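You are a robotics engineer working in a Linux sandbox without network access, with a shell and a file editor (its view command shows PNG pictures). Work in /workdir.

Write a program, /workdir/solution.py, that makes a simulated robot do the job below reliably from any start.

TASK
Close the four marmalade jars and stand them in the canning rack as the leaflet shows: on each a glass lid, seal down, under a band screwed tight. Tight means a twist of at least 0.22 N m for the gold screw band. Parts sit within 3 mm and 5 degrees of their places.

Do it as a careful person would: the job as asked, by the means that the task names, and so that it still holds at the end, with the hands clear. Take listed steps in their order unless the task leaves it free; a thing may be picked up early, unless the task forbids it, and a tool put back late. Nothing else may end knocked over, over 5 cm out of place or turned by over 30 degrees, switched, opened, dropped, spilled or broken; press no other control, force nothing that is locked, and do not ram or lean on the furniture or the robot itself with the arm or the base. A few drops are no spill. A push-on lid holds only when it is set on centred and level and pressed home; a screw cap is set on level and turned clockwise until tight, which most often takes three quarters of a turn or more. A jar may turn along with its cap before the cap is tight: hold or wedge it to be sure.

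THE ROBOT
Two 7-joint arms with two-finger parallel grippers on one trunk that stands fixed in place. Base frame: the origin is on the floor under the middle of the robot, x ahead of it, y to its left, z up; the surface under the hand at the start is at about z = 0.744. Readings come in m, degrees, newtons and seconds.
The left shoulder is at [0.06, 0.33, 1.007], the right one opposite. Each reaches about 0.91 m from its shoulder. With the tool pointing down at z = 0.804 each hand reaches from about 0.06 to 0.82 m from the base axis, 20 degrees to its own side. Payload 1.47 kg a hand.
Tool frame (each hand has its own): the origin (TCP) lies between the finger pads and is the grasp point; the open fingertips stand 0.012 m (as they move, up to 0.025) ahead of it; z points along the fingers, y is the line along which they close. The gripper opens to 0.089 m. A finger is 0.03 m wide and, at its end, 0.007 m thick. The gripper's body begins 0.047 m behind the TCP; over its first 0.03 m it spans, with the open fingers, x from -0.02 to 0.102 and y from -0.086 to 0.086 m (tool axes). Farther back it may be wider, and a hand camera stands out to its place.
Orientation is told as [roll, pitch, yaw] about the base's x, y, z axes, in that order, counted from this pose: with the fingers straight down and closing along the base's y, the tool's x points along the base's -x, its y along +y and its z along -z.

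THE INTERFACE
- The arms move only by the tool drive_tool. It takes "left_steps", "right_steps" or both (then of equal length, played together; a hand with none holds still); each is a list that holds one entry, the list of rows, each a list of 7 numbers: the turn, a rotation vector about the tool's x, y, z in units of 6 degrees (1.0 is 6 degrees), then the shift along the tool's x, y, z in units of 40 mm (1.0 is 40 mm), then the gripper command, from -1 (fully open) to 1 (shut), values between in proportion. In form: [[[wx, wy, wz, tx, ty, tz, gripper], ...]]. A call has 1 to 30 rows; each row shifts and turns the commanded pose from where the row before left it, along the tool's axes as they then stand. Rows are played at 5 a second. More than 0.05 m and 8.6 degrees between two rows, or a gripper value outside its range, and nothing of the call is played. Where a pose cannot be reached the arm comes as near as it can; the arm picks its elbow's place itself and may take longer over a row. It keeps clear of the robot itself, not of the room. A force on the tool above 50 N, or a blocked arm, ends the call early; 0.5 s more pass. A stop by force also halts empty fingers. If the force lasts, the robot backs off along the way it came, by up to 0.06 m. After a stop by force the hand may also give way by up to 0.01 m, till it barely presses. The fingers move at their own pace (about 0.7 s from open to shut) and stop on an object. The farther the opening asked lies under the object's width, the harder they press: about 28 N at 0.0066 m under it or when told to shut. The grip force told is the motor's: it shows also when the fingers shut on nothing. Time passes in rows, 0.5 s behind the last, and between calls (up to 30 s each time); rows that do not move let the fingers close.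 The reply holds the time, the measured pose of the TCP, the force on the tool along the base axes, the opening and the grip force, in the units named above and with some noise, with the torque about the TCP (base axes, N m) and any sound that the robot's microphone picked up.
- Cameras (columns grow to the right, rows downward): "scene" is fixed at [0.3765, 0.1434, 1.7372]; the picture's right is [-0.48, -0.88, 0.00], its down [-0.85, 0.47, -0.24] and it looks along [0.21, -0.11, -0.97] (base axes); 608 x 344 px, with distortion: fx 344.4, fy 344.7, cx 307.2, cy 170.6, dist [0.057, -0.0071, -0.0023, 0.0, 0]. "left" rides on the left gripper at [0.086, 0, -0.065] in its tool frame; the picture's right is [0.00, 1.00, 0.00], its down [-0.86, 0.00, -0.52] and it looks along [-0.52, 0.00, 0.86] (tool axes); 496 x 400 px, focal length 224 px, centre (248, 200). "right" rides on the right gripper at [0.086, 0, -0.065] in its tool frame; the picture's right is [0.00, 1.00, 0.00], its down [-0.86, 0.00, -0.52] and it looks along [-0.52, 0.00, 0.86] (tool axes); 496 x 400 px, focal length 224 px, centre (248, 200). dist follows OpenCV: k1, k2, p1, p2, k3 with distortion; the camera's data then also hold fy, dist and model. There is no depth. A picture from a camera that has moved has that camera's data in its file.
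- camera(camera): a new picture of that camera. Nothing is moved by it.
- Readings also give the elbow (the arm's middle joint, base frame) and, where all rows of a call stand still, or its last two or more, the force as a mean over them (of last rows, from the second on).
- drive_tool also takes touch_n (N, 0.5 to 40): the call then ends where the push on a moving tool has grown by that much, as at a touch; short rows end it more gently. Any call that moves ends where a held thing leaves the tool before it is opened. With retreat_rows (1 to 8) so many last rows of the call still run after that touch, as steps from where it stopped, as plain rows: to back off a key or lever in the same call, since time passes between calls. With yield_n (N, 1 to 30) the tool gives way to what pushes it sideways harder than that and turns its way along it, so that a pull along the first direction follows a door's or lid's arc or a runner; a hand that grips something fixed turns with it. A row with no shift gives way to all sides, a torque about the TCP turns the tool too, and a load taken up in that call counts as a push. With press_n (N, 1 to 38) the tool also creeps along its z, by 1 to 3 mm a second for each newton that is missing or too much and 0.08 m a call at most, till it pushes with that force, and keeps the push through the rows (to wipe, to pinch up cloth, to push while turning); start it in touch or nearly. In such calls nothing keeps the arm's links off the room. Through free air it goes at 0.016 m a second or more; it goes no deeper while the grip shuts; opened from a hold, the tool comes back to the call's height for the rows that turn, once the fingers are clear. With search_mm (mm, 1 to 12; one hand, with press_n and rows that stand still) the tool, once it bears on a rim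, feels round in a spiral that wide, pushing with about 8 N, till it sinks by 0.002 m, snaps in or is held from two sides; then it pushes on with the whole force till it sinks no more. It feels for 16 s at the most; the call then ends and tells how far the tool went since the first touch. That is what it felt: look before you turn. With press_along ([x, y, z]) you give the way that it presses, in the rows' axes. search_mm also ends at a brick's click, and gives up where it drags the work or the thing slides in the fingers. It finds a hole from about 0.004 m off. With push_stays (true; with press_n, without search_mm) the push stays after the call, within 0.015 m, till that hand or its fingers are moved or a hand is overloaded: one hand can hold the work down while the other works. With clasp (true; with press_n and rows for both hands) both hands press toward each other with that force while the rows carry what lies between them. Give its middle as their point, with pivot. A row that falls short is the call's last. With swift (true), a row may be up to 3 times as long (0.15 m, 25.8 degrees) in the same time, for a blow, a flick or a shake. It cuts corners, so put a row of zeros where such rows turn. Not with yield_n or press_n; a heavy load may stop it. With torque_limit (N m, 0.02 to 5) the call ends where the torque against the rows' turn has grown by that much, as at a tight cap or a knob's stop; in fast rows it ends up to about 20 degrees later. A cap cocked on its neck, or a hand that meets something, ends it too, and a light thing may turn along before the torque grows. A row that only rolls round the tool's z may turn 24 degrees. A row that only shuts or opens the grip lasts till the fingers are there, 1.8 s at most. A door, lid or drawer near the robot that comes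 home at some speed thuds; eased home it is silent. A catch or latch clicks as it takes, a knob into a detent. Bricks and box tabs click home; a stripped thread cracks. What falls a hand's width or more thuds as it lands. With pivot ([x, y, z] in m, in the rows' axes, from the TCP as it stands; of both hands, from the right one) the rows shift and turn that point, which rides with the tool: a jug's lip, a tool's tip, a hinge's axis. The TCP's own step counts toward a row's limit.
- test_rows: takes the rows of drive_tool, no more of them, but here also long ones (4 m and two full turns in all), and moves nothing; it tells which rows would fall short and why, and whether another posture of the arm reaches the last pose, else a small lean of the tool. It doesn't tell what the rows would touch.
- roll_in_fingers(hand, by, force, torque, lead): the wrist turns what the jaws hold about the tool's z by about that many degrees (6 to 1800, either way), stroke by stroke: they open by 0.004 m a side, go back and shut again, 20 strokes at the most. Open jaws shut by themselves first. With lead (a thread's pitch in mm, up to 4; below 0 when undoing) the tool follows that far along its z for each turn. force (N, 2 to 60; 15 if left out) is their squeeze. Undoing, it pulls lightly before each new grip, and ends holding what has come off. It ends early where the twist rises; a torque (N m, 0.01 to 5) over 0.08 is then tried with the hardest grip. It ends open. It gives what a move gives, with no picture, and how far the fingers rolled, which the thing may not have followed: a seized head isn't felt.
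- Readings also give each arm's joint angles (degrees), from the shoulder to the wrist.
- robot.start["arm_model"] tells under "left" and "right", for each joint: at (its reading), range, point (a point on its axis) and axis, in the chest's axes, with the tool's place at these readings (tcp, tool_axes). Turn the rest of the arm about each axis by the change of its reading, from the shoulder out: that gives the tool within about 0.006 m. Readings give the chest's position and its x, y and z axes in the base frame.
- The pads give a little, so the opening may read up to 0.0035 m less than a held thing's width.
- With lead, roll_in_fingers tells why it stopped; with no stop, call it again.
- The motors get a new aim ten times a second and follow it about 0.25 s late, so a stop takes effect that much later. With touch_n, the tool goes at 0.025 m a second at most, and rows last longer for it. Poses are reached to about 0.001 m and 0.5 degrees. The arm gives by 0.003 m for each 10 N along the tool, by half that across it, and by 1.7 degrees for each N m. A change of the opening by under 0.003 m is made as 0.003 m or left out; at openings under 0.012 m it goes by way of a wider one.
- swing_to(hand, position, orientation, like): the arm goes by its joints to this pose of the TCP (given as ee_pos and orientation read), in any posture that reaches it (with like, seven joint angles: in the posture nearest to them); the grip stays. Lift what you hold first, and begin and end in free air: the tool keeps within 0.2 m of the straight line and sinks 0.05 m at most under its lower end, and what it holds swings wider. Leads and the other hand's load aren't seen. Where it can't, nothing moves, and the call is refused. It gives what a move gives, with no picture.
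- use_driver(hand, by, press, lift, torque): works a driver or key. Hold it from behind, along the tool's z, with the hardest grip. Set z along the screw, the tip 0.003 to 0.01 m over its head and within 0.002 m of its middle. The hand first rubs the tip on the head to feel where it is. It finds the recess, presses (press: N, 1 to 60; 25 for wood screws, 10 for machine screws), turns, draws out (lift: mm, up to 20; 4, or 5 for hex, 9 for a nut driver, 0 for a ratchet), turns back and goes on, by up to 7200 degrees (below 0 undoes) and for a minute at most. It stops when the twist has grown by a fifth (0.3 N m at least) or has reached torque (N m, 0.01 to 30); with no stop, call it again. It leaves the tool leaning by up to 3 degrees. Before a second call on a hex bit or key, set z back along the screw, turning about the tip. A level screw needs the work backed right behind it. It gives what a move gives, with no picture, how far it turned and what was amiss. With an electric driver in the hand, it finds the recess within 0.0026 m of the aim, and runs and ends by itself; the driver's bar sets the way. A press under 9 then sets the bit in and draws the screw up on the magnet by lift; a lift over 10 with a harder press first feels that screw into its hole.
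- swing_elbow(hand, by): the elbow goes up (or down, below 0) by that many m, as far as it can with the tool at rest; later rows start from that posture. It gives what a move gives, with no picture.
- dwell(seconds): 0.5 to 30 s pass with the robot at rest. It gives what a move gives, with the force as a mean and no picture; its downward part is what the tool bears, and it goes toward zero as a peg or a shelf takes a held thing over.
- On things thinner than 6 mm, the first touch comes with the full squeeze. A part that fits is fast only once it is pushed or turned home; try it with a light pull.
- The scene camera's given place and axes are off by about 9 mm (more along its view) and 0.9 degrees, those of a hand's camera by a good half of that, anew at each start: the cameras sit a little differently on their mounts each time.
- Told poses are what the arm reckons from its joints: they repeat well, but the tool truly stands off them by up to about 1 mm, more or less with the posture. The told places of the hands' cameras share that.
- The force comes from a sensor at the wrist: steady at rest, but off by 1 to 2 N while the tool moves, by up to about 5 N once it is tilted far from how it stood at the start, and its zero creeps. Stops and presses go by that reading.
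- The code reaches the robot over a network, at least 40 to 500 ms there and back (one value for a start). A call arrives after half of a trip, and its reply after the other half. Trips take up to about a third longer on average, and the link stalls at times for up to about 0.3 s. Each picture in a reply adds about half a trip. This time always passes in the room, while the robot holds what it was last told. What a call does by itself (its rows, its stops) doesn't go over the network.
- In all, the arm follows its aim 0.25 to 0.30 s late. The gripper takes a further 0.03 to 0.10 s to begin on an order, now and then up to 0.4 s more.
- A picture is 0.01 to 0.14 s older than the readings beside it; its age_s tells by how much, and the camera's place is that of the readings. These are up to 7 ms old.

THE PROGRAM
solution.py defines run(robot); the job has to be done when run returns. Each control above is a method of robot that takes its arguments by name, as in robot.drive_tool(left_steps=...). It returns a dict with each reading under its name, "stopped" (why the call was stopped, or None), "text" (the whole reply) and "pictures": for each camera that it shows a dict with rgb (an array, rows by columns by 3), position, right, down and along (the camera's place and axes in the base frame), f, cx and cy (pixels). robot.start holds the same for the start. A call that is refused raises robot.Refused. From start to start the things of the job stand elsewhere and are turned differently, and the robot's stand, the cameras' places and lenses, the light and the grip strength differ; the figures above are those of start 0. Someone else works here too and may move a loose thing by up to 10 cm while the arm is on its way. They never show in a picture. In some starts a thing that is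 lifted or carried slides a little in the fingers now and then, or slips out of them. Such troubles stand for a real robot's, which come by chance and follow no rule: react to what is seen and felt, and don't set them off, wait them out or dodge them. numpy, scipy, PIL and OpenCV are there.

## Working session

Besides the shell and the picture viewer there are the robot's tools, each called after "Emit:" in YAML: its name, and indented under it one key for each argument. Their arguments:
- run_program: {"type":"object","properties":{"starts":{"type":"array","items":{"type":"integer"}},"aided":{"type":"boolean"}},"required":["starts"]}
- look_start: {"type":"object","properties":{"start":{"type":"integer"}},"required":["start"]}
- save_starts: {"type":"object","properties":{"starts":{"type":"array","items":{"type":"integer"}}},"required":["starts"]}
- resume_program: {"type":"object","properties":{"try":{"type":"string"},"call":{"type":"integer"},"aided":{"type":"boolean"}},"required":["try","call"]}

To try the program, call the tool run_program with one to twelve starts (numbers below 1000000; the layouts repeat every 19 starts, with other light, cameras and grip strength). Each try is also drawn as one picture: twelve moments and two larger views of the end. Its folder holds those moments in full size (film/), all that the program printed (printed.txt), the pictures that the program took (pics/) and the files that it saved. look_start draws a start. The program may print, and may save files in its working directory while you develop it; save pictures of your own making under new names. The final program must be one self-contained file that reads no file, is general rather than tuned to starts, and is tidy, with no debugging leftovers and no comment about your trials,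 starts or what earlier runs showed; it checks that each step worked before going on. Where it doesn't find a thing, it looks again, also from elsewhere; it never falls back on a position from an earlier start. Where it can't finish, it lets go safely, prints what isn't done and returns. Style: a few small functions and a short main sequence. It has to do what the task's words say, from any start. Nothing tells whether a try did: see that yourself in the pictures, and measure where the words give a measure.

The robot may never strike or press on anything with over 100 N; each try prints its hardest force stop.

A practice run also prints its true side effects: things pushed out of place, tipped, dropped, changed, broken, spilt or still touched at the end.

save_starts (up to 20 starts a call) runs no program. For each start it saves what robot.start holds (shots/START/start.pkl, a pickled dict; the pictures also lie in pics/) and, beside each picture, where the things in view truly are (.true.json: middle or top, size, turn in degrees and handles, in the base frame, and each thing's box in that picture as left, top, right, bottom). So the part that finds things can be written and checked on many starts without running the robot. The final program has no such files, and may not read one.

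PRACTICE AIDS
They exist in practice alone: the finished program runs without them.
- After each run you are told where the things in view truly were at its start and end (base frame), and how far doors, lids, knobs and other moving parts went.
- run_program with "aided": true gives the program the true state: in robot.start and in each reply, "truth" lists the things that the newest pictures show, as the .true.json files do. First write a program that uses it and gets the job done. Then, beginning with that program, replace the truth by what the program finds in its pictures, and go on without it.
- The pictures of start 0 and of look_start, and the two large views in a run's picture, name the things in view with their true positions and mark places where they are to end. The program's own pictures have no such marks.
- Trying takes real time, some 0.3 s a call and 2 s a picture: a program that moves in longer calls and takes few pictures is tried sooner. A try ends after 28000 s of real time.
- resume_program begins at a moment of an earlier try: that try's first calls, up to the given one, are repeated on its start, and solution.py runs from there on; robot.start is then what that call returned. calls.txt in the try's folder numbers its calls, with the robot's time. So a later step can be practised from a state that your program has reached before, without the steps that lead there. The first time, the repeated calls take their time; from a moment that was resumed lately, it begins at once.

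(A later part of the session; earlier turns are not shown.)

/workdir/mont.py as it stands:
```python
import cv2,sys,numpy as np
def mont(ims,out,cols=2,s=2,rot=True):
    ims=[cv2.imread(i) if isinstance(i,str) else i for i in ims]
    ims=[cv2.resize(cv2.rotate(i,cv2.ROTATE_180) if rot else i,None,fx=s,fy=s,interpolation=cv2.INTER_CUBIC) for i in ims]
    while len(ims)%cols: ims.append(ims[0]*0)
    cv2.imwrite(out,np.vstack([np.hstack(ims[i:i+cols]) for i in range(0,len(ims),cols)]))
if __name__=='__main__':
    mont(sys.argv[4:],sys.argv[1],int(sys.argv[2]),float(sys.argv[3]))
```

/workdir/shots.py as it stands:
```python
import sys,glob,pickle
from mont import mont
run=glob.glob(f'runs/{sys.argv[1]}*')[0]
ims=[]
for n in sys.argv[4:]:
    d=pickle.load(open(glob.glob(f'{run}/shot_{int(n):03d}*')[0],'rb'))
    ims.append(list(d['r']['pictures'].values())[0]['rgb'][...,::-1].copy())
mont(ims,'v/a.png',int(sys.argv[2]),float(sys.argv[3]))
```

```bash
cd /workdir && ./L 020 '60,$' 170 | grep -v -E "lower.move|make_room"; ls runs/020*/ | grep shot; python3 shots.py 020 3 1 4 5 6
```

```text
l 971.4 step.fetch_jar.pick_fallen.move [0.5011, 0.256, 0.8729] [-0.1, -25.0, 95.0] F [0.2, -0.7, -0.2] w 0.0855 [-5, 11, 26, 121, -31, 64, -47]  
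l 977.8 step.fetch_jar.pick_fallen.reach_down.lower [0.5005, 0.2571, 0.7774] [-0.2, -25.0, 95.0] F [0.0, -0.5, -0.3] w 0.0855 [-5, 23, 24, 123, -41, 54, -36]  
l 979.6 step.fetch_jar.pick_fallen.grip.set_fingers [0.5008, 0.2569, 0.7776] [-0.1, -25.0, 95.0] F [0.2, -0.4, 0.2] w 0.0551 [-5, 23, 25, 123, -41, 55, -36]  
l 983.0 step.fetch_jar.stand_on_work_spot.carry [0.4303, 0.011, 0.8062] [0.6, 64.8, 90.6] F [0.2, -0.5, -3.8] w 0.0551 [-47, 56, 72, 138, 65, 13, -146]  
l 984.3 step.fetch_jar.stand_on_work_spot.place.move [0.4301, 0.011, 0.8064] [-0.1, 65.1, 89.9] F [0.0, -0.7, -3.4] w 0.0551 [-47, 57, 72, 138, 65, 13, -147]  
l 989.5 step.fetch_jar.stand_on_work_spot.place.lower [0.4309, 0.011, 0.7774] [-0.1, 65.0, 89.9] F [-0.3, -0.3, -3.0] w 0.0551 [-45, 62, 68, 136, 64, 11, -151] stopped in
PLACE ('jar', (-8.4), ([429.9,   0. , 738.2]), ([ 0.8, -0.4, -8.4]))
l 990.6 step.fetch_jar.stand_on_work_spot.set_fingers [0.431, 0.0109, 0.7776] [-0.1, 65.1, 89.9] F [-0.2, -0.6, 0.2] w 0.0796 [-45, 62, 68, 136, 64, 11, -151]  
l 992.2 step.fetch_jar.stand_on_work_spot.rise.move [0.4306, 0.0117, 0.873] [-0.1, 65.0, 89.9] F [0.0, -0.5, -0.3] w 0.0796 [-54, 46, 82, 141, 64, 19, -136]  
r 1000.4 step.fetch_jar.examine.hover.move [0.4001, -0.0284, 0.9095] [-0.3, 29.9, -138.4] F [0.0, 0.7, -0.6] w 0.0803 [48, -12, -7, 153, -4, 9, 3]  
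r 1001.3 step.fetch_jar.examine [0.4002, -0.0284, 0.9094] [-0.2, 29.8, -138.4] F [0.2, 0.9, -0.4] w 0.0803 [47, -12, -7, 153, -4, 9, 3]  
LOOK 6 step.fetch_jar.examine
r 1003.7 step.fetch_jar.examine.move [0.4266, -0.058, 0.9189] [0.3, 29.8, -138.1] F [-0.2, 1.0, -0.3] w 0.0803 [49, -13, -14, 152, 0, 11, -7]  
r 1004.6 step.fetch_jar.examine [0.4266, -0.0579, 0.9188] [0.3, 29.8, -138.1] F [0.0, 0.8, -0.5] w 0.0803 [49, -13, -13, 152, 0, 11, -6]  
LOOK 7 step.fetch_jar.examine
PRINT step: the jar does not stand where it should
shot_001_right_.pkl
shot_002_right_.pkl
shot_003_right_.pkl
shot_004_left_step_examine.pkl
shot_005_left_step_fetchjar_examine.pkl
shot_006_right_step_fetchjar_examine.pkl
shot_007_right_step_fetchjar_examine.pkl
```

View /workdir/v/a.png

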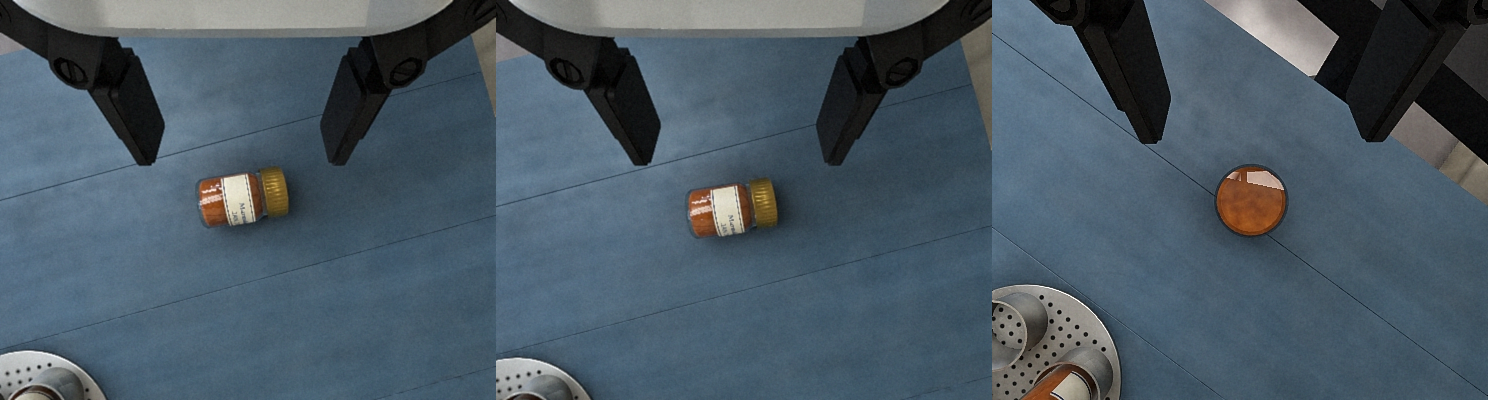

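```bash
cd /workdir && cat src/a_vision.py
```

```text
"""Close four marmalade jars and stand them in the canning rack.

Each jar is brought to a free spot between the arms, where it gets a lid and a band. The left
hand holds it while the right hand tightens the band, and the right hand takes it to the rack.
Lengths are in metres and angles in degrees. A thing's "foot" is the middle of its underside.
"""
from collections import namedtuple
from itertools import combinations, product

import cv2
import numpy as np
from scipy.optimize import least_squares
from scipy.spatial.transform import Rotation

# A round edge: its radius, its height on the camera's side and on the far side, and the
# mix of red, green and blue that is stronger inside it than outside.
Edge = namedtuple("Edge", "radius near far mix")
# Tints are rings about the axis, at the height of the edges: (radius, tint, least share).
Kind = namedtuple("Kind", "name radius height edges tints")
Thing = namedtuple("Thing", "kind foot heading", defaults=[0])
Fit = namedtuple("Fit", "foot scale quality")
# A held thing: its foot in tool axes, by the grasp and as the camera saw it then; the hand's
# lean at which it is upright; and the hand's pose when it was taken.
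Load = namedtuple("Load", "kind foot seen lean origin")

JAR = Kind("jar", 0.028, 0.080, [Edge(0.0206, 0.078, 0.072, (1, -0.5, -1))],
           [(0.016, "orange", 0.5), (0.006, "orange", 0.5), (0.040, "table", 0.2)])
LID = Kind("lid", 0.024, 0.014, [Edge(0.0236, 0.004, 0.013, (0.25, 0.75, -1))],
           [(0.018, "pale", 0.6), (0.008, "pale", 0.6), (0.033, "table", 0.3)])
BAND = Kind("band", 0.0285, 0.022,
            [Edge(0.0263, 0.022, 0.022, (1, 0, -0.5)), Edge(0.0186, 0.022, 0.022, (-1, 0, 0.5))],
            [(0.023, "gold", 0.45), (0.038, "table", 0.2)])
LIDDED = Kind("lidded jar", 0.028, 0.090, [Edge(0.0236, 0.079, 0.088, (0.25, 0.75, -1))],
              LID.tints)
CLOSED = Kind("closed jar", 0.0285, 0.095, [Edge(0.0188, 0.091, 0.090, (-0.3, 0, 1))],
              [(0.013, "pale", 0.6), (0.023, "gold", 0.45)])
FALLEN = Kind("fallen jar", 0.048, 0.057, [], [])
RACK = Kind("rack", 0.118, 0.055, [], [])
JARS = (JAR, LIDDED, CLOSED, FALLEN)

PLATE_RADIUS, PLATE_TOP, HOLE_PITCH, CUP_CIRCLE = 0.106, 0.004, 0.01268, 0.0665
UP = np.array([0.0, 0.0, 1.0])


class Mishap(Exception):
    """A step did not work out."""


def way(heading):
    """Level unit vectors for one or more headings."""
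    angle = np.radians(heading)
    return np.stack([np.cos(angle), np.sin(angle), 0 * angle], axis=-1)


def apart(a, b):
    """Level distance between points."""
    return np.linalg.norm(np.subtract(a, b)[..., :2], axis=-1)


def face(kind):
    """From a thing's foot to the middle of what shows of it from above."""
    return UP * (kind.edges[0].near + kind.edges[0].far if kind.edges else kind.height) / 2


SPOKES = way(np.arange(0, 360, 6))


# ---------------------------------------------------------------- seeing

def camera_pose(picture, mount):
    """The camera's place and axes, corrected by the shift and turn of its mount."""
    axes = np.column_stack([picture[key] for key in ("right", "down", "along")])
    return picture["position"] + axes @ mount[:3], axes @ Rotation.from_rotvec(mount[3:]).as_matrix()


def tints(colour):
    """Sort colours, given relative to the table's, into classes."""
    red, green, blue = np.moveaxis(colour + 0.05, -1, 0)
    return {"table": (green < 1.11 * blue) & (red < 1.25 * blue) & (blue > 0.3),
            "pale": (green > 1.11 * blue) & (red < 2.2 * blue) & (green > 0.7),
            "gold": (green > 1.42 * blue) & (red < 1.85 * green),
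            "orange": (green > 1.35 * blue) & (red > 1.55 * green)}


class View:
    """A hand camera's picture, read at points of the base frame."""

    def __init__(self, picture, mount):
        rgb = picture["rgb"].astype(np.float32)
        bluish = (rgb[..., 2] > 1.05 * rgb[..., 0]) & (rgb[..., 2] > 50)
        self.colour = rgb / (np.median(rgb[bluish], axis=0) if bluish.any() else 100)
        self.eye, self.axes = camera_pose(picture, mount)
        self.focal, self.centre = picture["f"], (picture["cx"] - 0.5, picture["cy"] - 0.5)

    def sample(self, points):
        """Colours at a grid of points; NaN outside the picture."""
        local = (points - self.eye) @ self.axes
        pixels = local[..., :2] / np.maximum(local[..., 2:], 0.01) * self.focal + self.centre
        return cv2.remap(self.colour, pixels.astype(np.float32), None, cv2.INTER_LINEAR,
                         borderValue=[np.nan] * 3)

    def plan(self, z, slope, step):
        """Points and colours of the level plane at z, out to a slope of the line of sight."""
        half = max(slope * (self.eye[2] - z), 0.05)
        x, y = np.meshgrid(*[np.arange(-half, half, step)] * 2)
        points = np.dstack([self.eye[0] + x, self.eye[1] + y, z + 0 * x])
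        return points, cv2.GaussianBlur(self.sample(points), (3, 3), 0.7)

    def share(self, thing, radius, tint):
        """The share of a ring about the thing's axis that has this tint."""
        ring = thing.foot + face(thing.kind) + radius * SPOKES
        return tints(self.sample(ring[None]))[tint].mean()


def edge_strengths(view, edge, foot, scale, offsets):
    """How sharply the edge's colour mix falls off, for each spoke and offset along it."""
    rim = foot + edge.radius * scale * SPOKES
    rim[:, 2] += np.where(np.sum((view.eye - rim) * SPOKES, axis=1) > 0, edge.near, edge.far)
    mix = view.sample(rim[:, None] + offsets[:, None] * SPOKES[:, None]) @ np.float32(edge.mix)
    fall = cv2.filter2D(cv2.GaussianBlur(mix, (9, 1), 2), -1, np.float32([[1, 0, 0, 0, 0, 0, -1]]))
    return np.nan_to_num(fall).clip(0)


def fit_edges(view, thing, slack):
    """Shift and scale a thing's edges onto those in the picture."""
    kind, foot, scale = thing.kind, thing.foot, 1.0
    pixel = max(np.linalg.norm(foot + face(kind) - view.eye) / view.focal, 0.0008)
    moves = np.vstack([np.c_[SPOKES[:, :2], np.full(len(SPOKES), e.radius)] for e in kind.edges])
    spokes = np.arange(len(moves))
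    offsets = np.arange(-0.025, 0.025, pixel / 4)
    for span, grow in ((0.012, slack), (0.004, slack / 2), (0.001, 0.01)):
        strength = np.vstack([edge_strengths(view, e, foot, scale, offsets) for e in kind.edges])
        trials = np.mgrid[-span:span:21j, -span:span:21j, -grow:grow:7j].reshape(3, -1).T
        met = strength[spokes, np.rint((trials @ moves.T - offsets[0]) * 4 / pixel).astype(int)]
        best = trials[np.mean(met / (met + 0.15), axis=1).argmax()]
        for _ in range(5):
            beside = (offsets - (moves @ best)[:, None]) / pixel
            pull = strength ** 2 * np.exp(-beside ** 2 / 2.5)
            miss = np.sum(pull * beside, axis=1) / (pull.sum(axis=1) + 1e-9)
            met = strength[spokes, np.abs(beside).argmin(axis=1)]
            weight = met / (met + 0.1) / (1 + 9 * miss ** 2)
            best = best + np.linalg.lstsq(moves * weight[:, None], miss * pixel * weight, 1e-4)[0]
        foot, scale = foot + [best[0], best[1], 0], scale + best[2]
    return Fit(foot, scale, np.mean((met > 0.05) & (np.abs(miss) < 0.45)))


def detect(view, kind, table, slack=0.1):
    """Fits of all things of a kind that stand on the table in this view."""
    points, colour = view.plan(table + face(kind)[2], 1.3, 0.002)
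    classes, score = tints(colour), 1.0
    for radius, tint, least in kind.tints:
        ring = np.float32(np.abs(np.hypot(*np.mgrid[-22:23, -22:23]) - radius / 0.002) < 1.3)
        share = cv2.filter2D(np.float32(classes[tint]), -1, ring / ring.sum())
        score = score * share * (share > 0.8 * least)
    found = []
    while score.max() > 0:
        guess = points.reshape(-1, 3)[score.argmax()] - face(kind)
        score[apart(points, guess) < 0.015] = 0
        fit = fit_edges(view, Thing(kind, guess), slack)
        if (fit.quality > 0.65 and abs(fit.scale - 1) < slack
                and all(apart(fit.foot, other.foot) > 0.03 for other in found)
                and all(view.share(Thing(kind, fit.foot), radius * fit.scale, tint) > least
                        for radius, tint, least in kind.tints)):
            found.append(fit)
            score[apart(points, fit.foot) < 0.035] = 0
    return found


def detect_fallen(view, table, least):
    """A list of the jar that lies on its side below the camera, if any, headed as its neck is."""
    points, colour = view.plan(table + JAR.radius, 0.6, 0.002)
    bare, orange = tints(colour)["table"], tints(colour)["orange"]
    other = ~bare & (colour[..., 1] > 0.4)
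    grid = np.dstack(np.meshgrid(*[np.arange(-0.062, 0.063, 0.002)] * 2, 0))
    finds = []
    for heading in range(0, 360, 5):
        along, beside = grid @ way(heading) + FALLEN.radius, np.abs(grid @ way(heading + 90))
        zones = ((orange, (along > 0.005) & (along < 0.027) & (beside < 0.024)),
                 (orange | other, (along > 0.027) & (along < 0.060) & (beside < 0.026)),
                 (other & ~orange, (along > 0.070) & (along < 0.080) & (beside < 0.024)),
                 (bare, (along > -0.008) & (along < 0.085) & (beside > 0.028) & (beside < 0.034)),
                 (bare, (along > -0.008) & (along < 0) & (beside < 0.028)))
        score = np.prod([cv2.filter2D(np.float32(mask), -1, zone / zone.sum())
                         for mask, zone in zones], axis=0)
        finds.append((score.max(), heading, points.reshape(-1, 3)[score.argmax()]))
    score, heading, middle = max(finds)
    return [Thing(FALLEN, middle - UP * JAR.radius, heading)] if score > least else []


def detect_rack(view, table):
    """The rack, from the lattice of its holes and its plate's rim; or None."""
    points, colour = view.plan(table + PLATE_TOP, 1.1, 0.001)
    light = np.nan_to_num(colour[..., 0])
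    around = cv2.erode(light, cv2.circle(np.zeros((9, 9), np.uint8), (4, 4), 4, 1))
    holes = points[(light < 0.75 * around) & (around > 0.6)]
    turns = np.arange(-45, 45, 0.25)
    lines = np.stack([way(turns), way(turns + 90)], axis=1)
    waves = np.exp(2j * np.pi / HOLE_PITCH * lines @ holes.T).sum(axis=-1)
    best = np.abs(waves).min(axis=1).argmax()
    if np.abs(waves[best]).min() < 70:
        return None
    # The plate's middle lies between four holes: take the cell from which its rim is met.
    cells = np.mgrid[-20:21, -20:21].reshape(2, -1).T + np.angle(waves[best]) / (2 * np.pi) + 0.5
    cells += np.rint(lines[best] @ view.eye / HOLE_PITCH)
    feet = cells @ lines[best] * HOLE_PITCH + UP * table
    inside, outside = (tints(view.sample(feet[:, None] + UP * PLATE_TOP / 2 + radius * SPOKES))
                       for radius in (PLATE_RADIUS - 0.003, PLATE_RADIUS + 0.003))
    rim = np.mean(inside["pale"] & outside["table"], axis=1)
    return Thing(RACK, feet[rim.argmax()], turns[best]) if rim.max() > 0.22 else None


def fit_mounts(shots, unknowns, slack, gate):
    """Improve both cameras' mounts and the table's height (6 + 6 + 1 unknowns), so that
    lids and bands have their true size and the same place in all (camera, picture) shots."""
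    marks = []
    for camera, picture in shots:
        view = View(picture, unknowns[6 * camera:6 * camera + 6])
        marks += [(kind, camera, picture, (fit.foot + face(kind) - view.eye) @ view.axes / fit.scale)
                  for kind in (LID, BAND) for fit in detect(view, kind, unknowns[12], slack)
                  if fit.quality > 0.8]

    def locate(values):
        places, sizes = [], []
        for kind, camera, picture, ray in marks:
            eye, axes = camera_pose(picture, values[6 * camera:6 * camera + 6])
            sizes.append((values[12] + face(kind)[2] - eye[2]) / (axes[2] @ ray))
            places.append(eye + sizes[-1] * axes @ ray)
        return np.array(places), np.array(sizes)

    def errors(values):
        places, sizes = locate(values)
        return np.r_[(places[first] - places[second])[:, :2].ravel() / 0.001, (sizes - 1) / 0.01,
                     values[:12] / 0.02]

    places, _ = locate(unknowns)
    pairs = [(i, j) for i, j in combinations(range(len(marks)), 2)
             if marks[i][0] is marks[j][0] and apart(places[i], places[j]) < gate]
    if min(sum(marks[i][1] == marks[j][1] == camera for i, j in pairs) for camera in (0, 1)) < 8:
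        raise Mishap("too few lids and bands were seen to calibrate the cameras")
    first, second = np.transpose(pairs)
    return least_squares(errors, unknowns, loss="cauchy", f_scale=gate / 0.005, x_scale=0.01).x


def calibration(shots, table):
    """Both cameras' mounts and the table's height, from coarse to fine."""
    unknowns = np.r_[np.zeros(12), table]
    for slack, gate in ((0.2, 0.04), (0.1, 0.015), (0.06, 0.005)):
        unknowns = fit_mounts(shots, unknowns, slack, gate)
    return unknowns[:6], unknowns[6:12], unknowns[12]
```

```bash
cd /workdir && cat src/b_hand.py
```

```text
# ---------------------------------------------------------------- moving

def tool_axes(heading, lean):
    """Fingers down, the camera standing out toward the heading and raised by the lean."""
    return Rotation.from_euler("yz", [-lean, heading], degrees=True).as_matrix() * [1, -1, -1]


def fingertip(opening):
    """How far the fingertips stand ahead of the TCP."""
    return np.interp(opening, [0.048, 0.057, 0.07, 0.089], [0.023, 0.0216, 0.0186, 0.012])


def gripper_hull(opening):
    """Points on the fingers, the palm, the camera and the wrist, in tool axes."""
    profile = ((0, 0), (0.008, 0), (0.013, 0.025), (0.032, 0.042), (0.045, 0.062))
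    fingers = [(x, side * (opening / 2 + out), fingertip(opening) - back)
               for x, side, (out, back) in product((-0.015, 0, 0.015), (-1, 1), profile)]
    palm = product((-0.02, 0.02), np.linspace(-0.06, 0.06, 5), [-0.047])
    camera = product((0.06, 0.102), (-0.025, 0, 0.025), [-0.047])
    wrist = product([-0.04], (-0.03, 0.03), (-0.1, -0.15, -0.2))
    return np.array([*fingers, *palm, *camera, *wrist])


class Hand:
    """One arm with its gripper and camera. A pose is the TCP's x, y, z, a heading and a lean."""

    def __init__(self, robot, name):
        self.robot, self.name, self.reply = robot, name, robot.start
        self.side = 1 if name == "left" else -1
        self.shoulder = np.array([0.06, 0.33 * self.side, 1.007])
        self.mount = np.zeros(6)
        self.opening = 0.089
        self.load = None

    def read(self, key):
        return np.array(self.reply[f"{self.name}_{key}"])

    @property
    def position(self):
        return self.read("ee_pos")

    @property
    def axes(self):
        turn = Rotation.from_euler("xyz", self.read("orientation"), degrees=True)
        return turn.as_matrix() * [-1, 1, -1]

    @property
    def pose(self):
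        heading = np.degrees(np.arctan2(self.axes[0, 1], -self.axes[1, 1]))
        lean = np.degrees(np.arcsin(self.axes[2, 0]))
        return np.r_[self.position, self.unwound(heading, self.position), lean]

    @property
    def load_foot(self):
        return self.position + self.axes @ self.load.foot

    def outward(self, point):
        """The heading from the shoulder to a point: the middle of the wrist's range there."""
        return np.degrees(np.arctan2(point[1] - self.shoulder[1], point[0] - self.shoulder[0]))

    def unwound(self, heading, point):
        """A heading, counted within half a turn of outward."""
        return heading - 360 * np.rint((heading - self.outward(point)) / 360)

    def reaches(self, position, heading, lean):
        along = tool_axes(heading, lean)[:, 2]
        wrist = position - 0.247 * along - self.shoulder
        return np.hypot(wrist @ along, np.linalg.norm(np.cross(wrist, along)) - 0.076) < 0.638

    def grips(self, kind):
        return abs(self.read("width") - 2 * kind.radius) < 0.004

    def play(self, rows, **options):
        """Play rows of turn (degrees) and shift (metres); tell why they stopped, if they did."""
        grip = np.full(len(rows), 1 - self.opening / 0.0445)
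        scaled = np.c_[np.divide(rows, [6] * 3 + [0.04] * 3), grip]
        for part in np.array_split(scaled, -(-len(rows) // 30)):
            self.reply = self.robot.drive_tool(**{f"{self.name}_steps": [part.tolist()]}, **options)
            if self.load and not self.grips(self.load.kind):
                kind, self.load = self.load.kind, None
                raise Mishap(f"the {kind.name} slipped out of the fingers")
            if self.reply["stopped"]:
                break
        return self.reply["stopped"]

    def follow(self, poses, step):
        """Go through poses at so many metres a row, easing in and out."""
        poses = np.vstack([self.pose, poses])
        legs = np.diff(poses, axis=0, prepend=poses[:1])
        marks = np.maximum(np.linalg.norm(legs[:, :3], axis=1) / step,
                           np.linalg.norm(legs[:, 3:], axis=1) / 8.3).cumsum()
        stops = np.r_[0, 0.4, np.ones(int(marks[-1])), 0.45, 0.15].cumsum()
        path = np.transpose([np.interp(stops / stops[-1] * marks[-1], marks, x) for x in poses.T])
        axes = [self.axes] + [tool_axes(*pose[3:]) for pose in path[1:]]
        rows = [[*Rotation.from_matrix(now.T @ then).as_rotvec(degrees=True), *(shift @ now)]
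                for now, then, shift in zip(axes, axes[1:], np.diff(path[:, :3], axis=0))]
        if self.play(rows) or np.linalg.norm(path[-1, :3] - self.position) > 0.015:
            raise Mishap(f"the {self.name} hand did not get where it was sent")

    def move(self, position, *heading_and_lean):
        """Go straight to a position, keeping the heading and the lean unless they are given."""
        pose = np.r_[position, heading_and_lean or self.pose[3:]]
        self.follow(pose, 0.025 if self.load else 0.045)

    def lower(self, position, gap, beyond=0.0):
        """Line up a gap above a position and feel down to it; tell how far above it that ends."""
        self.move(position + UP * (gap + 0.008))
        self.move(position + UP * gap)
        shift = position - UP * beyond - self.position
        count = int(np.linalg.norm(shift) / 0.003) + 1
        self.play([[0, 0, 0, *(shift @ self.axes / count)]] * count, touch_n=4)
        return self.position[2] - position[2]

    def rise(self, z):
        if self.position[2] < z - 0.005:
            self.move(np.r_[self.position[:2], z])

    def twist(self, foot, degrees, **options):
        """Turn slowly clockwise about the upright through a point."""
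        pivot = (foot - self.position) * [1, 1, 0] @ self.axes
        return self.play([[*-self.axes[2], 0, 0, 0]] * degrees, pivot=pivot.tolist(), **options)

    def set_fingers(self, opening):
        self.opening, self.load = opening, None
        self.play([[0] * 6])

    def grip(self, kind):
        self.set_fingers(0)
        if not self.grips(kind):
            raise Mishap(f"the fingers missed the {kind.name}")

    def release(self):
        self.set_fingers(max(self.opening, 0.072))

    def put_back(self):
        """Set the load down where it was taken, passing over all that is on the table."""
        position, (heading, lean) = np.split(self.load.origin, [3])
        self.rise(position[2] + 0.115)
        self.move(position + UP * 0.115, heading, lean)
        self.lower(position, 0.1, beyond=0.01)

    def rest(self, table):
        """Go aside, into a posture that keeps the elbow in from the walls."""
        self.rise(table + 0.18)
        self.reply = self.robot.swing_to(
            hand=self.name, position=[0.5, 0.3 * self.side, float(table) + 0.2],
            orientation=[0, 0, 180], like=[40, 20, -35, 115, 15, 60, 0])

    def picture(self):
        self.play([[0] * 6])
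        return self.robot.camera(camera=self.name)["pictures"][self.name]

    def view(self):
        return View(self.picture(), self.mount)

    def views(self):
        """The view from here, and on demand those from either side, where glare falls elsewhere."""
        position = self.position
        yield self.view()
        for aside in (0.04, -0.04):
            self.move(position + aside * self.axes[:, 1] + UP * 0.01)
            yield self.view()

    def sight(self, view, thing):
        """Where, in tool axes, the size and place of its edges put a thing between the fingers."""
        fit = fit_edges(view, thing, 0.12)
        if fit.quality < 0.55:
            return None
        middle = view.eye + (fit.foot + face(thing.kind) - view.eye) / fit.scale
        return (middle - face(thing.kind) - self.position) @ self.axes

    def check_load(self, view):
        """Allow for the load having slid along the finger pads since it was taken."""
        seen = self.sight(view, Thing(self.load.kind, self.load_foot))
        if seen is not None and self.load.seen is not None:
            slide = (seen - self.load.seen) * [1, 0, 1]
            if np.linalg.norm(slide) > 0.0015:
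                self.load = self.load._replace(foot=self.load.foot + slide, seen=seen)
```

```bash
cd /workdir && cat src/c_job.py
```

```text
# ---------------------------------------------------------------- the table and what is on it

HOVER = 0.135  # a TCP height at which the fingers clear everything on the table
LOOKOUTS = ((0.72, -0.25), (0.48, -0.1), (0.48, 0.1), (0.72, 0.25), (0.8, 0.35), (0.56, 0.35),
            (0.45, 0.25), (0.62, 0.12), (0.36, 0.05), (0.38, -0.2), (0.6, -0.15), (0.52, -0.35),
            (0.8, -0.38))


class Bench:
    """Both hands and what their cameras have shown of the table."""

    def __init__(self, robot):
        self.robot = robot
        self.hands = self.left, self.right = Hand(robot, "left"), Hand(robot, "right")
        self.table = 0.744
        self.things = []  # the loose things on the table
        self.refuted = []  # finds that a closer look did not bear out
        self.rack = None
        self.filled = np.zeros(4, bool)  # for each of the rack's cups

    @property
    def cups(self):
        """The feet of the rack's cups, the far ones first."""
        headings = self.rack.heading + np.array([45, -45, 135, -135])
        return self.rack.foot + UP * PLATE_TOP + CUP_CIRCLE * way(headings)

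    def at(self, point, height):
        return np.array([point[0], point[1], self.table + height])

    def loose(self, *kinds):
        return [thing for thing in self.things if thing.kind in kinds]

    def forget(self, thing):
        self.things = [other for other in self.things if apart(other.foot, thing.foot) > 0.04]

    def note(self, thing):
        self.forget(thing)
        self.things.append(thing)
        return thing

    def believes(self, kind, fit):
        doubted = any(t.kind is kind and apart(t.foot, fit.foot) < 0.01 for t in self.refuted)
        return apart(fit.foot, self.rack.foot) > PLATE_RADIUS and (fit.quality > 0.85 or not doubted)

    def note_view(self, view):
        """Bring the list of things up to date with a view, and give those that it shows.
        Of two finds at one place a jar wins, or else the newer."""
        seen = [Thing(kind, fit.foot) for kind in (CLOSED, JAR, LIDDED, BAND, LID)
                for fit in detect(view, kind, self.table) if self.believes(kind, fit)]
        kept = [old for old in self.things if view.share(old, 0.02, "table") < 0.8]
        self.things = []
        for thing in reversed(sorted(seen + kept, key=lambda t: t.kind not in JARS)):
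            self.note(thing)
        return seen

    def obstacles(self):
        return [self.rack, *self.things, *(Thing(CLOSED, cup) for cup in self.cups[self.filled])]

    def clearance(self, points, but=None):
        """The least gap between points and the known things, each taken as a cylinder."""
        return min(np.maximum(apart(points, t.foot) - t.kind.radius,
                              points[..., 2] - t.foot[2] - t.kind.height).min()
                   for t in self.obstacles() if not but or apart(t.foot, but.foot) > 0.02)

    def skyline(self, points):
        """The top of the highest thing under or just beside each point."""
        return np.max([np.where(apart(points, t.foot) < t.kind.radius + 0.012,
                                t.foot[2] + t.kind.height, self.table)
                       for t in self.obstacles()], axis=0)

    def hand_for(self, point):
        return self.left if point[1] > 0.075 else self.right

    def make_room(self, hand):
        """Send the other hand aside unless it is there."""
        other = self.right if hand is self.left else self.left
        if apart(other.position, [0.5, 0.3 * other.side, 0]) > 0.02:
            other.rest(self.table)

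    def hover(self, hand, point, height):
        """Bring a camera straight over a point, or as near to that as the arm reaches."""
        heading = hand.outward(point)
        position = self.at(point, height) - 0.04 * way(heading)
        while not hand.reaches(position, heading, 30):
            position -= 0.01 * way(heading)
        self.make_room(hand)
        hand.move(position, heading, 30)

    def confirm(self, hand, thing):
        """Look at a thing where it is expected; give the view and the thing as it is now."""
        for view in hand.views():
            for new in self.note_view(view):
                if new.kind is thing.kind and apart(new.foot, thing.foot) < 0.015:
                    return view, new
        self.refuted.append(thing)
        raise Mishap(f"the {thing.kind.name} is not where it was")

    def examine(self, guess):
        """The jar at or near a guess, upright or not, as seen from straight above; or None."""
        hand = self.hand_for(guess.foot)
        self.hover(hand, guess.foot, 0.17)
        self.forget(guess)
        for view in hand.views():
            for thing in self.note_view(view) + detect_fallen(view, self.table, 0.3):
                if thing.kind in JARS and apart(thing.foot, guess.foot) < 0.05:
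                    return self.note(thing)
        self.refuted.append(guess)
        return None

    def complete(self):
        """Whether all that the rest of the job needs has been found."""
        jars, lids, bands, lidded = (len(self.loose(kind)) for kind in (JAR, LID, BAND, LIDDED))
        return len(self.loose(*JARS)) >= sum(~self.filled) and lids >= jars and bands >= jars + lidded

    def survey(self):
        """Look round the table until nothing is missing; failing that, look for a fallen jar."""
        views = []
        for point in LOOKOUTS:
            if not self.complete():
                hand = self.hand_for(point)
                self.hover(hand, point, 0.22)
                views.append(hand.view())
                self.note_view(views[-1])
        for view in views:
            for guess in [] if self.complete() else detect_fallen(view, self.table, 0.1):
                if self.clearance(guess.foot) > 0:
                    self.examine(guess)

    def choose(self, kinds, cost):
        """The cheapest of the loose things of some kinds."""
        if not self.loose(*kinds):
            raise Mishap(f"no {kinds[0].name} is to be seen")
        return min(self.loose(*kinds), key=cost)


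# ---------------------------------------------------------------- picking and placing

def grasp_point(thing, heading, lean):
    """The TCP's place for taking a jar by its body, or a lid or a band just above the table."""
    if thing.kind in JARS:
        return thing.foot + UP * 0.056 - 0.012 * tool_axes(heading, lean)[:, 2]
    tilt = np.radians(lean)
    height = fingertip(2 * thing.kind.radius) * np.cos(tilt) + 0.012 * np.sin(tilt) + 0.0055
    return thing.foot + UP * height - np.tan(tilt) * (height - 0.011) * way(heading)


def grasp_opening(kind):
    return 2 * kind.radius + (0.02 if kind in JARS else 0.014)


def plan_grasp(bench, hand, thing, heading=None):
    """The cheapest (cost, heading, lean) for a grasp: in reach, clear of the neighbours,
    with little lean and near the heading wished for."""
    outward = hand.outward(thing.foot)
    wish = outward if heading is None else heading
    hull, options = gripper_hull(grasp_opening(thing.kind)), [(np.inf, 0, 0)]
    for lean in (30, 40, 50, 60) if thing.kind in JARS else (0, 10, 20, 30):
        for heading in outward + (np.arange(-75, 76, 15) if lean else np.arange(-135, 136, 15)):
            point = grasp_point(thing, heading, lean)
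            if all(hand.reaches(p, heading, lean) for p in (point, bench.at(point, HOVER))):
                gap = bench.clearance(point + hull @ tool_axes(heading, lean).T, but=thing)
                cost = 3e4 * max(0.012 - gap, 0) + 6 * lean + abs(heading - wish)
                options.append((cost, heading, lean))
    return min(options)


def reach_down(hand, position, gap, kind):
    if hand.lower(position, gap) > 0.004:
        raise Mishap(f"the fingers met something on their way to the {kind.name}")


def take(bench, hand, thing):
    """Shut the fingers on a thing, once the camera shows it between them."""
    view = hand.view()
    if view.share(thing, thing.kind.tints[0][0], "table") > 0.2:
        raise Mishap(f"the {thing.kind.name} is not between the fingers")
    hand.grip(thing.kind)
    foot = (thing.foot - hand.position) @ hand.axes * [1, 0, 1]
    hand.load = Load(thing.kind, foot, hand.sight(view, thing), hand.pose[4], hand.pose)
    bench.forget(thing)


def pick(bench, hand, thing, heading=None):
    """Take hold of a thing that stands on the table."""
    cost, heading, lean = plan_grasp(bench, hand, thing, heading)
    if np.isinf(cost):
        raise Mishap(f"the {thing.kind.name} is out of reach")
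    bench.make_room(hand)
    hand.opening = grasp_opening(thing.kind)
    height = max(HOVER, thing.kind.height + 0.055)
    hand.move(bench.at(grasp_point(thing, heading, lean), height), heading, lean)
    _, thing = bench.confirm(hand, thing)
    reach_down(hand, grasp_point(thing, heading, lean), min(thing.kind.height, 0.045), thing.kind)
    take(bench, hand, thing)


def pick_fallen(bench, hand, jar):
    """Take hold of a fallen jar, leaning over its neck, so that a quarter turn stands it up."""
    away = way(jar.heading) @ way(hand.outward(jar.foot)) > 0
    heading = hand.unwound(jar.heading + (0 if away else 180), jar.foot)
    lean, upright = (-25, 65) if away else (50, -40)
    hand.opening = 0.085
    hand.move(bench.at(jar.foot, HOVER), heading, lean)
    reach_down(hand, bench.at(jar.foot, 0.04), 0.045, FALLEN)
    hand.grip(JAR)
    bottom = jar.foot + UP * JAR.radius - FALLEN.radius * way(jar.heading)
    hand.load = Load(JAR, (bottom - hand.position) @ hand.axes, None, upright, hand.pose)
    bench.forget(jar)


def carry(bench, hand, goal, heading):
    """Carry the load's foot to a goal, straight or in a bow, as low as the things on the way allow."""
    load = hand.load
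    end = np.r_[goal - tool_axes(heading, load.lean) @ load.foot, heading, load.lean]
    line = np.linspace(hand.pose, end, 30)
    bow = np.outer(np.sin(np.linspace(0, np.pi, 30)), [*np.cross(UP, end[:3] - hand.position), 0, 0])
    rims = np.vstack([load.kind.radius * SPOKES + UP * z for z in (0, load.kind.height)])
    hull = np.vstack([gripper_hull(2 * load.kind.radius), load.foot + rims @ tool_axes(0, load.lean)])
    hulls = np.array([hull @ tool_axes(*pose[3:]).T for pose in line])
    routes = [line + bend * bow for bend in (0, 0.15, -0.15, 0.3, -0.3)]
    for route in routes:
        least = np.max(bench.skyline(route[:, None, :3] + hulls) - hulls[..., 2], axis=1) + 0.018
        least[-1] = max(least[-1], end[2])
        route[:, 2] = np.max(least - 2 * (apart(route[:, None], route) - 0.015).clip(0), axis=1)

    def cost(route):
        beyond_reach = sum(not hand.reaches(pose[:3], *pose[3:]) for pose in route)
        return route[:, 2].mean() + 0.1 * apart(route, line).mean() + beyond_reach

    bench.make_room(hand)
    hand.follow(min(routes, key=cost), 0.025)


def place(hand, foot, gap):
    """Bring the load over a place and feel it down; tell how far above the place it ends."""
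    hand.move(hand.position + (foot - hand.load_foot) * [1, 1, 0])
    height = hand.lower(hand.position + foot - hand.load_foot, gap, beyond=0.012)
    if height < -0.01:
        raise Mishap(f"the {hand.load.kind.name} found nothing to rest on")
    return height


def room_to_work(bench, foot, but=None):
    """The free space about a jar at this foot and about the left hand that holds it."""
    return bench.clearance(foot + np.outer([0, 0.06, 0.12], way(90)), but)


def work_spots(bench):
    """Places between the arms, in front of where the parts lie."""
    return [bench.at((bench.rack.foot[0] - back, y), 0)
            for back, y in product((0.31, 0.33, 0.35, 0.37), np.arange(-0.06, 0.07, 0.02))]


def stand_on_work_spot(bench, hand):
    """Stand the held jar on the freest work spot, and look at it there."""
    kind, lean = hand.load.kind, hand.load.lean
    spot = max(work_spots(bench),
               key=lambda p: min(room_to_work(bench, p), 0.065) + 0.1 * (p[0] - abs(p[1])))
    heading = hand.outward(spot) if 0 < lean < 45 else -90 * np.sign(lean) * hand.side
    carry(bench, hand, spot, heading)
    if place(hand, spot, 0.014) > 0.012:
        raise Mishap("the jar met something above the table")
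    hand.set_fingers(0.08)
    hand.rise(bench.table + HOVER)
    return Thing(kind, spot)


def set_on_jar(bench, hand, kind, jar, heading, seat):
    """Fetch a lid or a band and lower it onto a jar, down to the height of its seat."""
    part = bench.choose([kind], lambda t: plan_grasp(bench, hand, t, heading)[0]
                        + 300 * apart(t.foot, jar.foot))
    pick(bench, hand, part, heading)
    carry(bench, hand, jar.foot - 0.06 * way(heading) + UP * 0.105, heading)
    view, jar = bench.confirm(hand, jar)
    hand.check_load(view)
    place(hand, jar.foot + UP * seat, jar.kind.height - seat + 0.005)
    too_high = bench.table + seat + 0.0025
    for search in ({}, {"search_mm": 3}):
        if hand.load_foot[2] > too_high:
            hand.play([[0] * 6] * 5, press_n=4, press_along=(-hand.axes[2]).tolist(), **search)
    if hand.load_foot[2] > too_high:
        raise Mishap(f"the {kind.name} caught on the rim")
    foot = bench.at(hand.load_foot, 0)
    hand.release()
    return foot


def band_grasp(jar):
    return jar.foot + UP * 0.0835 - 0.01 * tool_axes(105, 30)[:, 2]


def twist_on_band(bench):
    """The twist between the two hands in N m, as the mean of both wrists' readings."""
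    reply = bench.right.reply
    return (reply["right_ft_torque"][2] - reply["left_ft_torque"][2]) / 2


# ---------------------------------------------------------------- the steps of the job

def calibrate(bench):
    """Find the table's height and how the hand cameras sit, from views all round."""
    shots = []
    for camera, hand in enumerate(bench.hands):
        bench.make_room(hand)
        hand.rest(bench.table)
        for x, y, height, turn, lean in ((0.68, 0.24, 0.24, 0, 30), (0.56, 0, 0.15, 0, 30),
                                         (0.52, 0.07, 0.17, -130, 0), (0.52, 0.07, 0.15, -45, 0),
                                         (0.52, 0.07, 0.17, 45, 0), (0.52, 0.07, 0.15, 130, 0)):
            position = bench.at((x, y * hand.side), height)
            hand.move(position, hand.outward(position) + turn * hand.side, lean)
            shots.append((camera, hand.picture()))
    bench.left.mount, bench.right.mount, bench.table = calibration(shots, bench.table)


def look_at_rack(bench):
    """Find the rack; tell for each cup whether a closed jar is seen standing upright in it."""
    x, y = bench.rack.foot[:2] if bench.rack else (0.7, 0)
    rack, seen = None, np.zeros(4, bool)
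    for ahead, aside in ((-0.04, 0), (-0.08, 0.08), (-0.08, -0.08), (0.05, 0)):
        bench.hover(bench.right, (x + ahead, y + aside), 0.18)
        view = bench.right.view()
        rack = detect_rack(view, bench.table) or rack
        if rack:
            bench.rack = rack
            for top in detect(view, CLOSED, bench.table + PLATE_TOP, slack=0.04):
                seen |= apart(bench.cups, top.foot) < 0.005
            bench.filled |= seen
            if all(seen == bench.filled):
                break
    if not rack:
        raise Mishap("the rack is not to be seen")
    return seen


def fetch_jar(bench):
    """Bring the jar that is furthest along, or else the nearest, upright to a work spot."""
    bench.survey()
    jar = bench.examine(bench.choose(JARS, lambda t: (t.kind not in (LIDDED, CLOSED),
                                                      apart(t.foot, work_spots(bench)).min())))
    if jar and (jar.kind is FALLEN or apart(jar.foot, work_spots(bench)).min() > 0.02
                or room_to_work(bench, jar.foot, but=jar) < 0.035):
        hand = bench.hand_for(jar.foot)
        (pick_fallen if jar.kind is FALLEN else pick)(bench, hand, jar)
        jar = bench.examine(stand_on_work_spot(bench, hand))
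    if not jar or jar.kind is FALLEN:
        raise Mishap("the jar does not stand where it should")
    return jar


def put_on_lid(bench, jar):
    return bench.note(Thing(LIDDED, set_on_jar(bench, bench.left, LID, jar, -90, seat=0.075)))


def put_on_band(bench, jar):
    """Set a band on and spin it down its thread until the jar turns along."""
    hand = bench.right
    foot = set_on_jar(bench, hand, BAND, jar, 110, seat=0.074)
    for _ in range(2):
        hand.move(foot + UP * 0.099, hand.outward(foot) + 128, 0)
        hand.grip(BAND)
        hand.play([[0, 0, 16, 0, 0, 0]] * 16, press_n=6, torque_limit=0.2)
        hand.release()
    hand.rise(bench.table + 0.15)
    return bench.note(Thing(CLOSED, foot))


def hold_jar(bench, jar):
    """Hold the jar's body with the left hand, and bring the right one's fingers round its band."""
    left, right = bench.hands
    bench.make_room(right)
    right.opening, left.opening = 0.078, 0.085
    right.move(bench.at(jar.foot - 0.08 * way(105), 0.15), 105, 30)
    left.move(bench.at(jar.foot + 0.05 * way(90), 0.145), 90, -45)
    _, jar = bench.confirm(right, jar)
    reach_down(left, jar.foot + 0.0125 * way(90) + UP * 0.044, 0.075, JAR)
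    left.grip(JAR)
    _, jar = bench.confirm(right, jar)
    right.move(bench.at(band_grasp(jar), 0.14))
    reach_down(right, band_grasp(jar), 0.025, BAND)
    return jar


def tighten(bench, jar):
    """Turn the band against the held jar until the twist is well over the 0.22 N m asked."""
    hand, unloaded = bench.right, twist_on_band(bench)
    for _ in range(20):
        hand.grip(BAND)
        if hand.twist(jar.foot, 30, torque_limit=0.35):
            for _ in range(10):
                hand.twist(jar.foot, 1)
                if twist_on_band(bench) - unloaded > 0.45:
                    return
        hand.release()
        hand.move(band_grasp(jar), 105, 30)
    raise Mishap("the band does not get tight")


def stand_in_rack(bench, jar):
    """Take the jar over from the left hand and stand it in the next free cup."""
    hand, cup = bench.right, bench.filled.argmin()
    take(bench, hand, jar)
    bench.left.set_fingers(0.085)
    bench.left.move(bench.at(jar.foot + 0.06 * way(90), 0.13))
    heading = hand.outward(bench.cups[cup])
    for short in (0.06, 0.1, 0.03):
        carry(bench, hand, bench.cups[cup] - short * way(heading) + UP * RACK.height, heading)
        view, before = hand.view(), bench.cups[cup]
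        rack = detect_rack(view, bench.table)
        bench.rack = rack or bench.rack
        if rack and apart(before, bench.cups[cup]) < 0.01:
            break
    else:
        raise Mishap("the rack is not where it was")
    hand.check_load(view)
    if place(hand, bench.cups[cup], 0.034) > 0.006:
        raise Mishap("the jar caught on the cup")
    bench.filled[cup] = True
    hand.release()
    hand.rise(bench.table + 0.15)


def close_next_jar(bench):
    look_at_rack(bench)
    if all(bench.filled):
        return
    jar = fetch_jar(bench)
    if jar.kind is JAR:
        jar = put_on_lid(bench, jar)
    if jar.kind is LIDDED:
        jar = put_on_band(bench, jar)
    jar = hold_jar(bench, jar)
    tighten(bench, jar)
    stand_in_rack(bench, jar)


def finish(bench):
    bench.filled = look_at_rack(bench)
    if not all(bench.filled):
        raise Mishap("not every cup shows a closed jar standing upright")
    bench.right.rest(bench.table)


def back_off(bench):
    """Put back what is carried, open both hands and lift them clear."""
    bench.things = []
    for hand in reversed(bench.hands):
        if hand.load:
            hand.put_back()
        hand.release()
        hand.rise(bench.table + 0.15)


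def attempt(bench, step):
    """Do a step; tell whether it worked."""
    try:
        step(bench)
        return True
    except (Mishap, bench.robot.Refused) as trouble:
        print(f"{step.__name__}: {trouble}")
        return False


def persist(bench, step):
    """Do a step, beginning it anew with empty hands when something goes amiss."""
    for _ in range(7):
        if attempt(bench, step):
            return True
        if not (attempt(bench, back_off) or attempt(bench, back_off)):
            break
    return False


def run(robot):
    bench = Bench(robot)
    if all(persist(bench, step) for step in (calibrate, *[close_next_jar] * 4, finish)):
        print("All four jars are closed and stand in the rack.")
    else:
        print(f"Not done: {sum(~bench.filled)} of the four jars are not closed and in the rack.")
```

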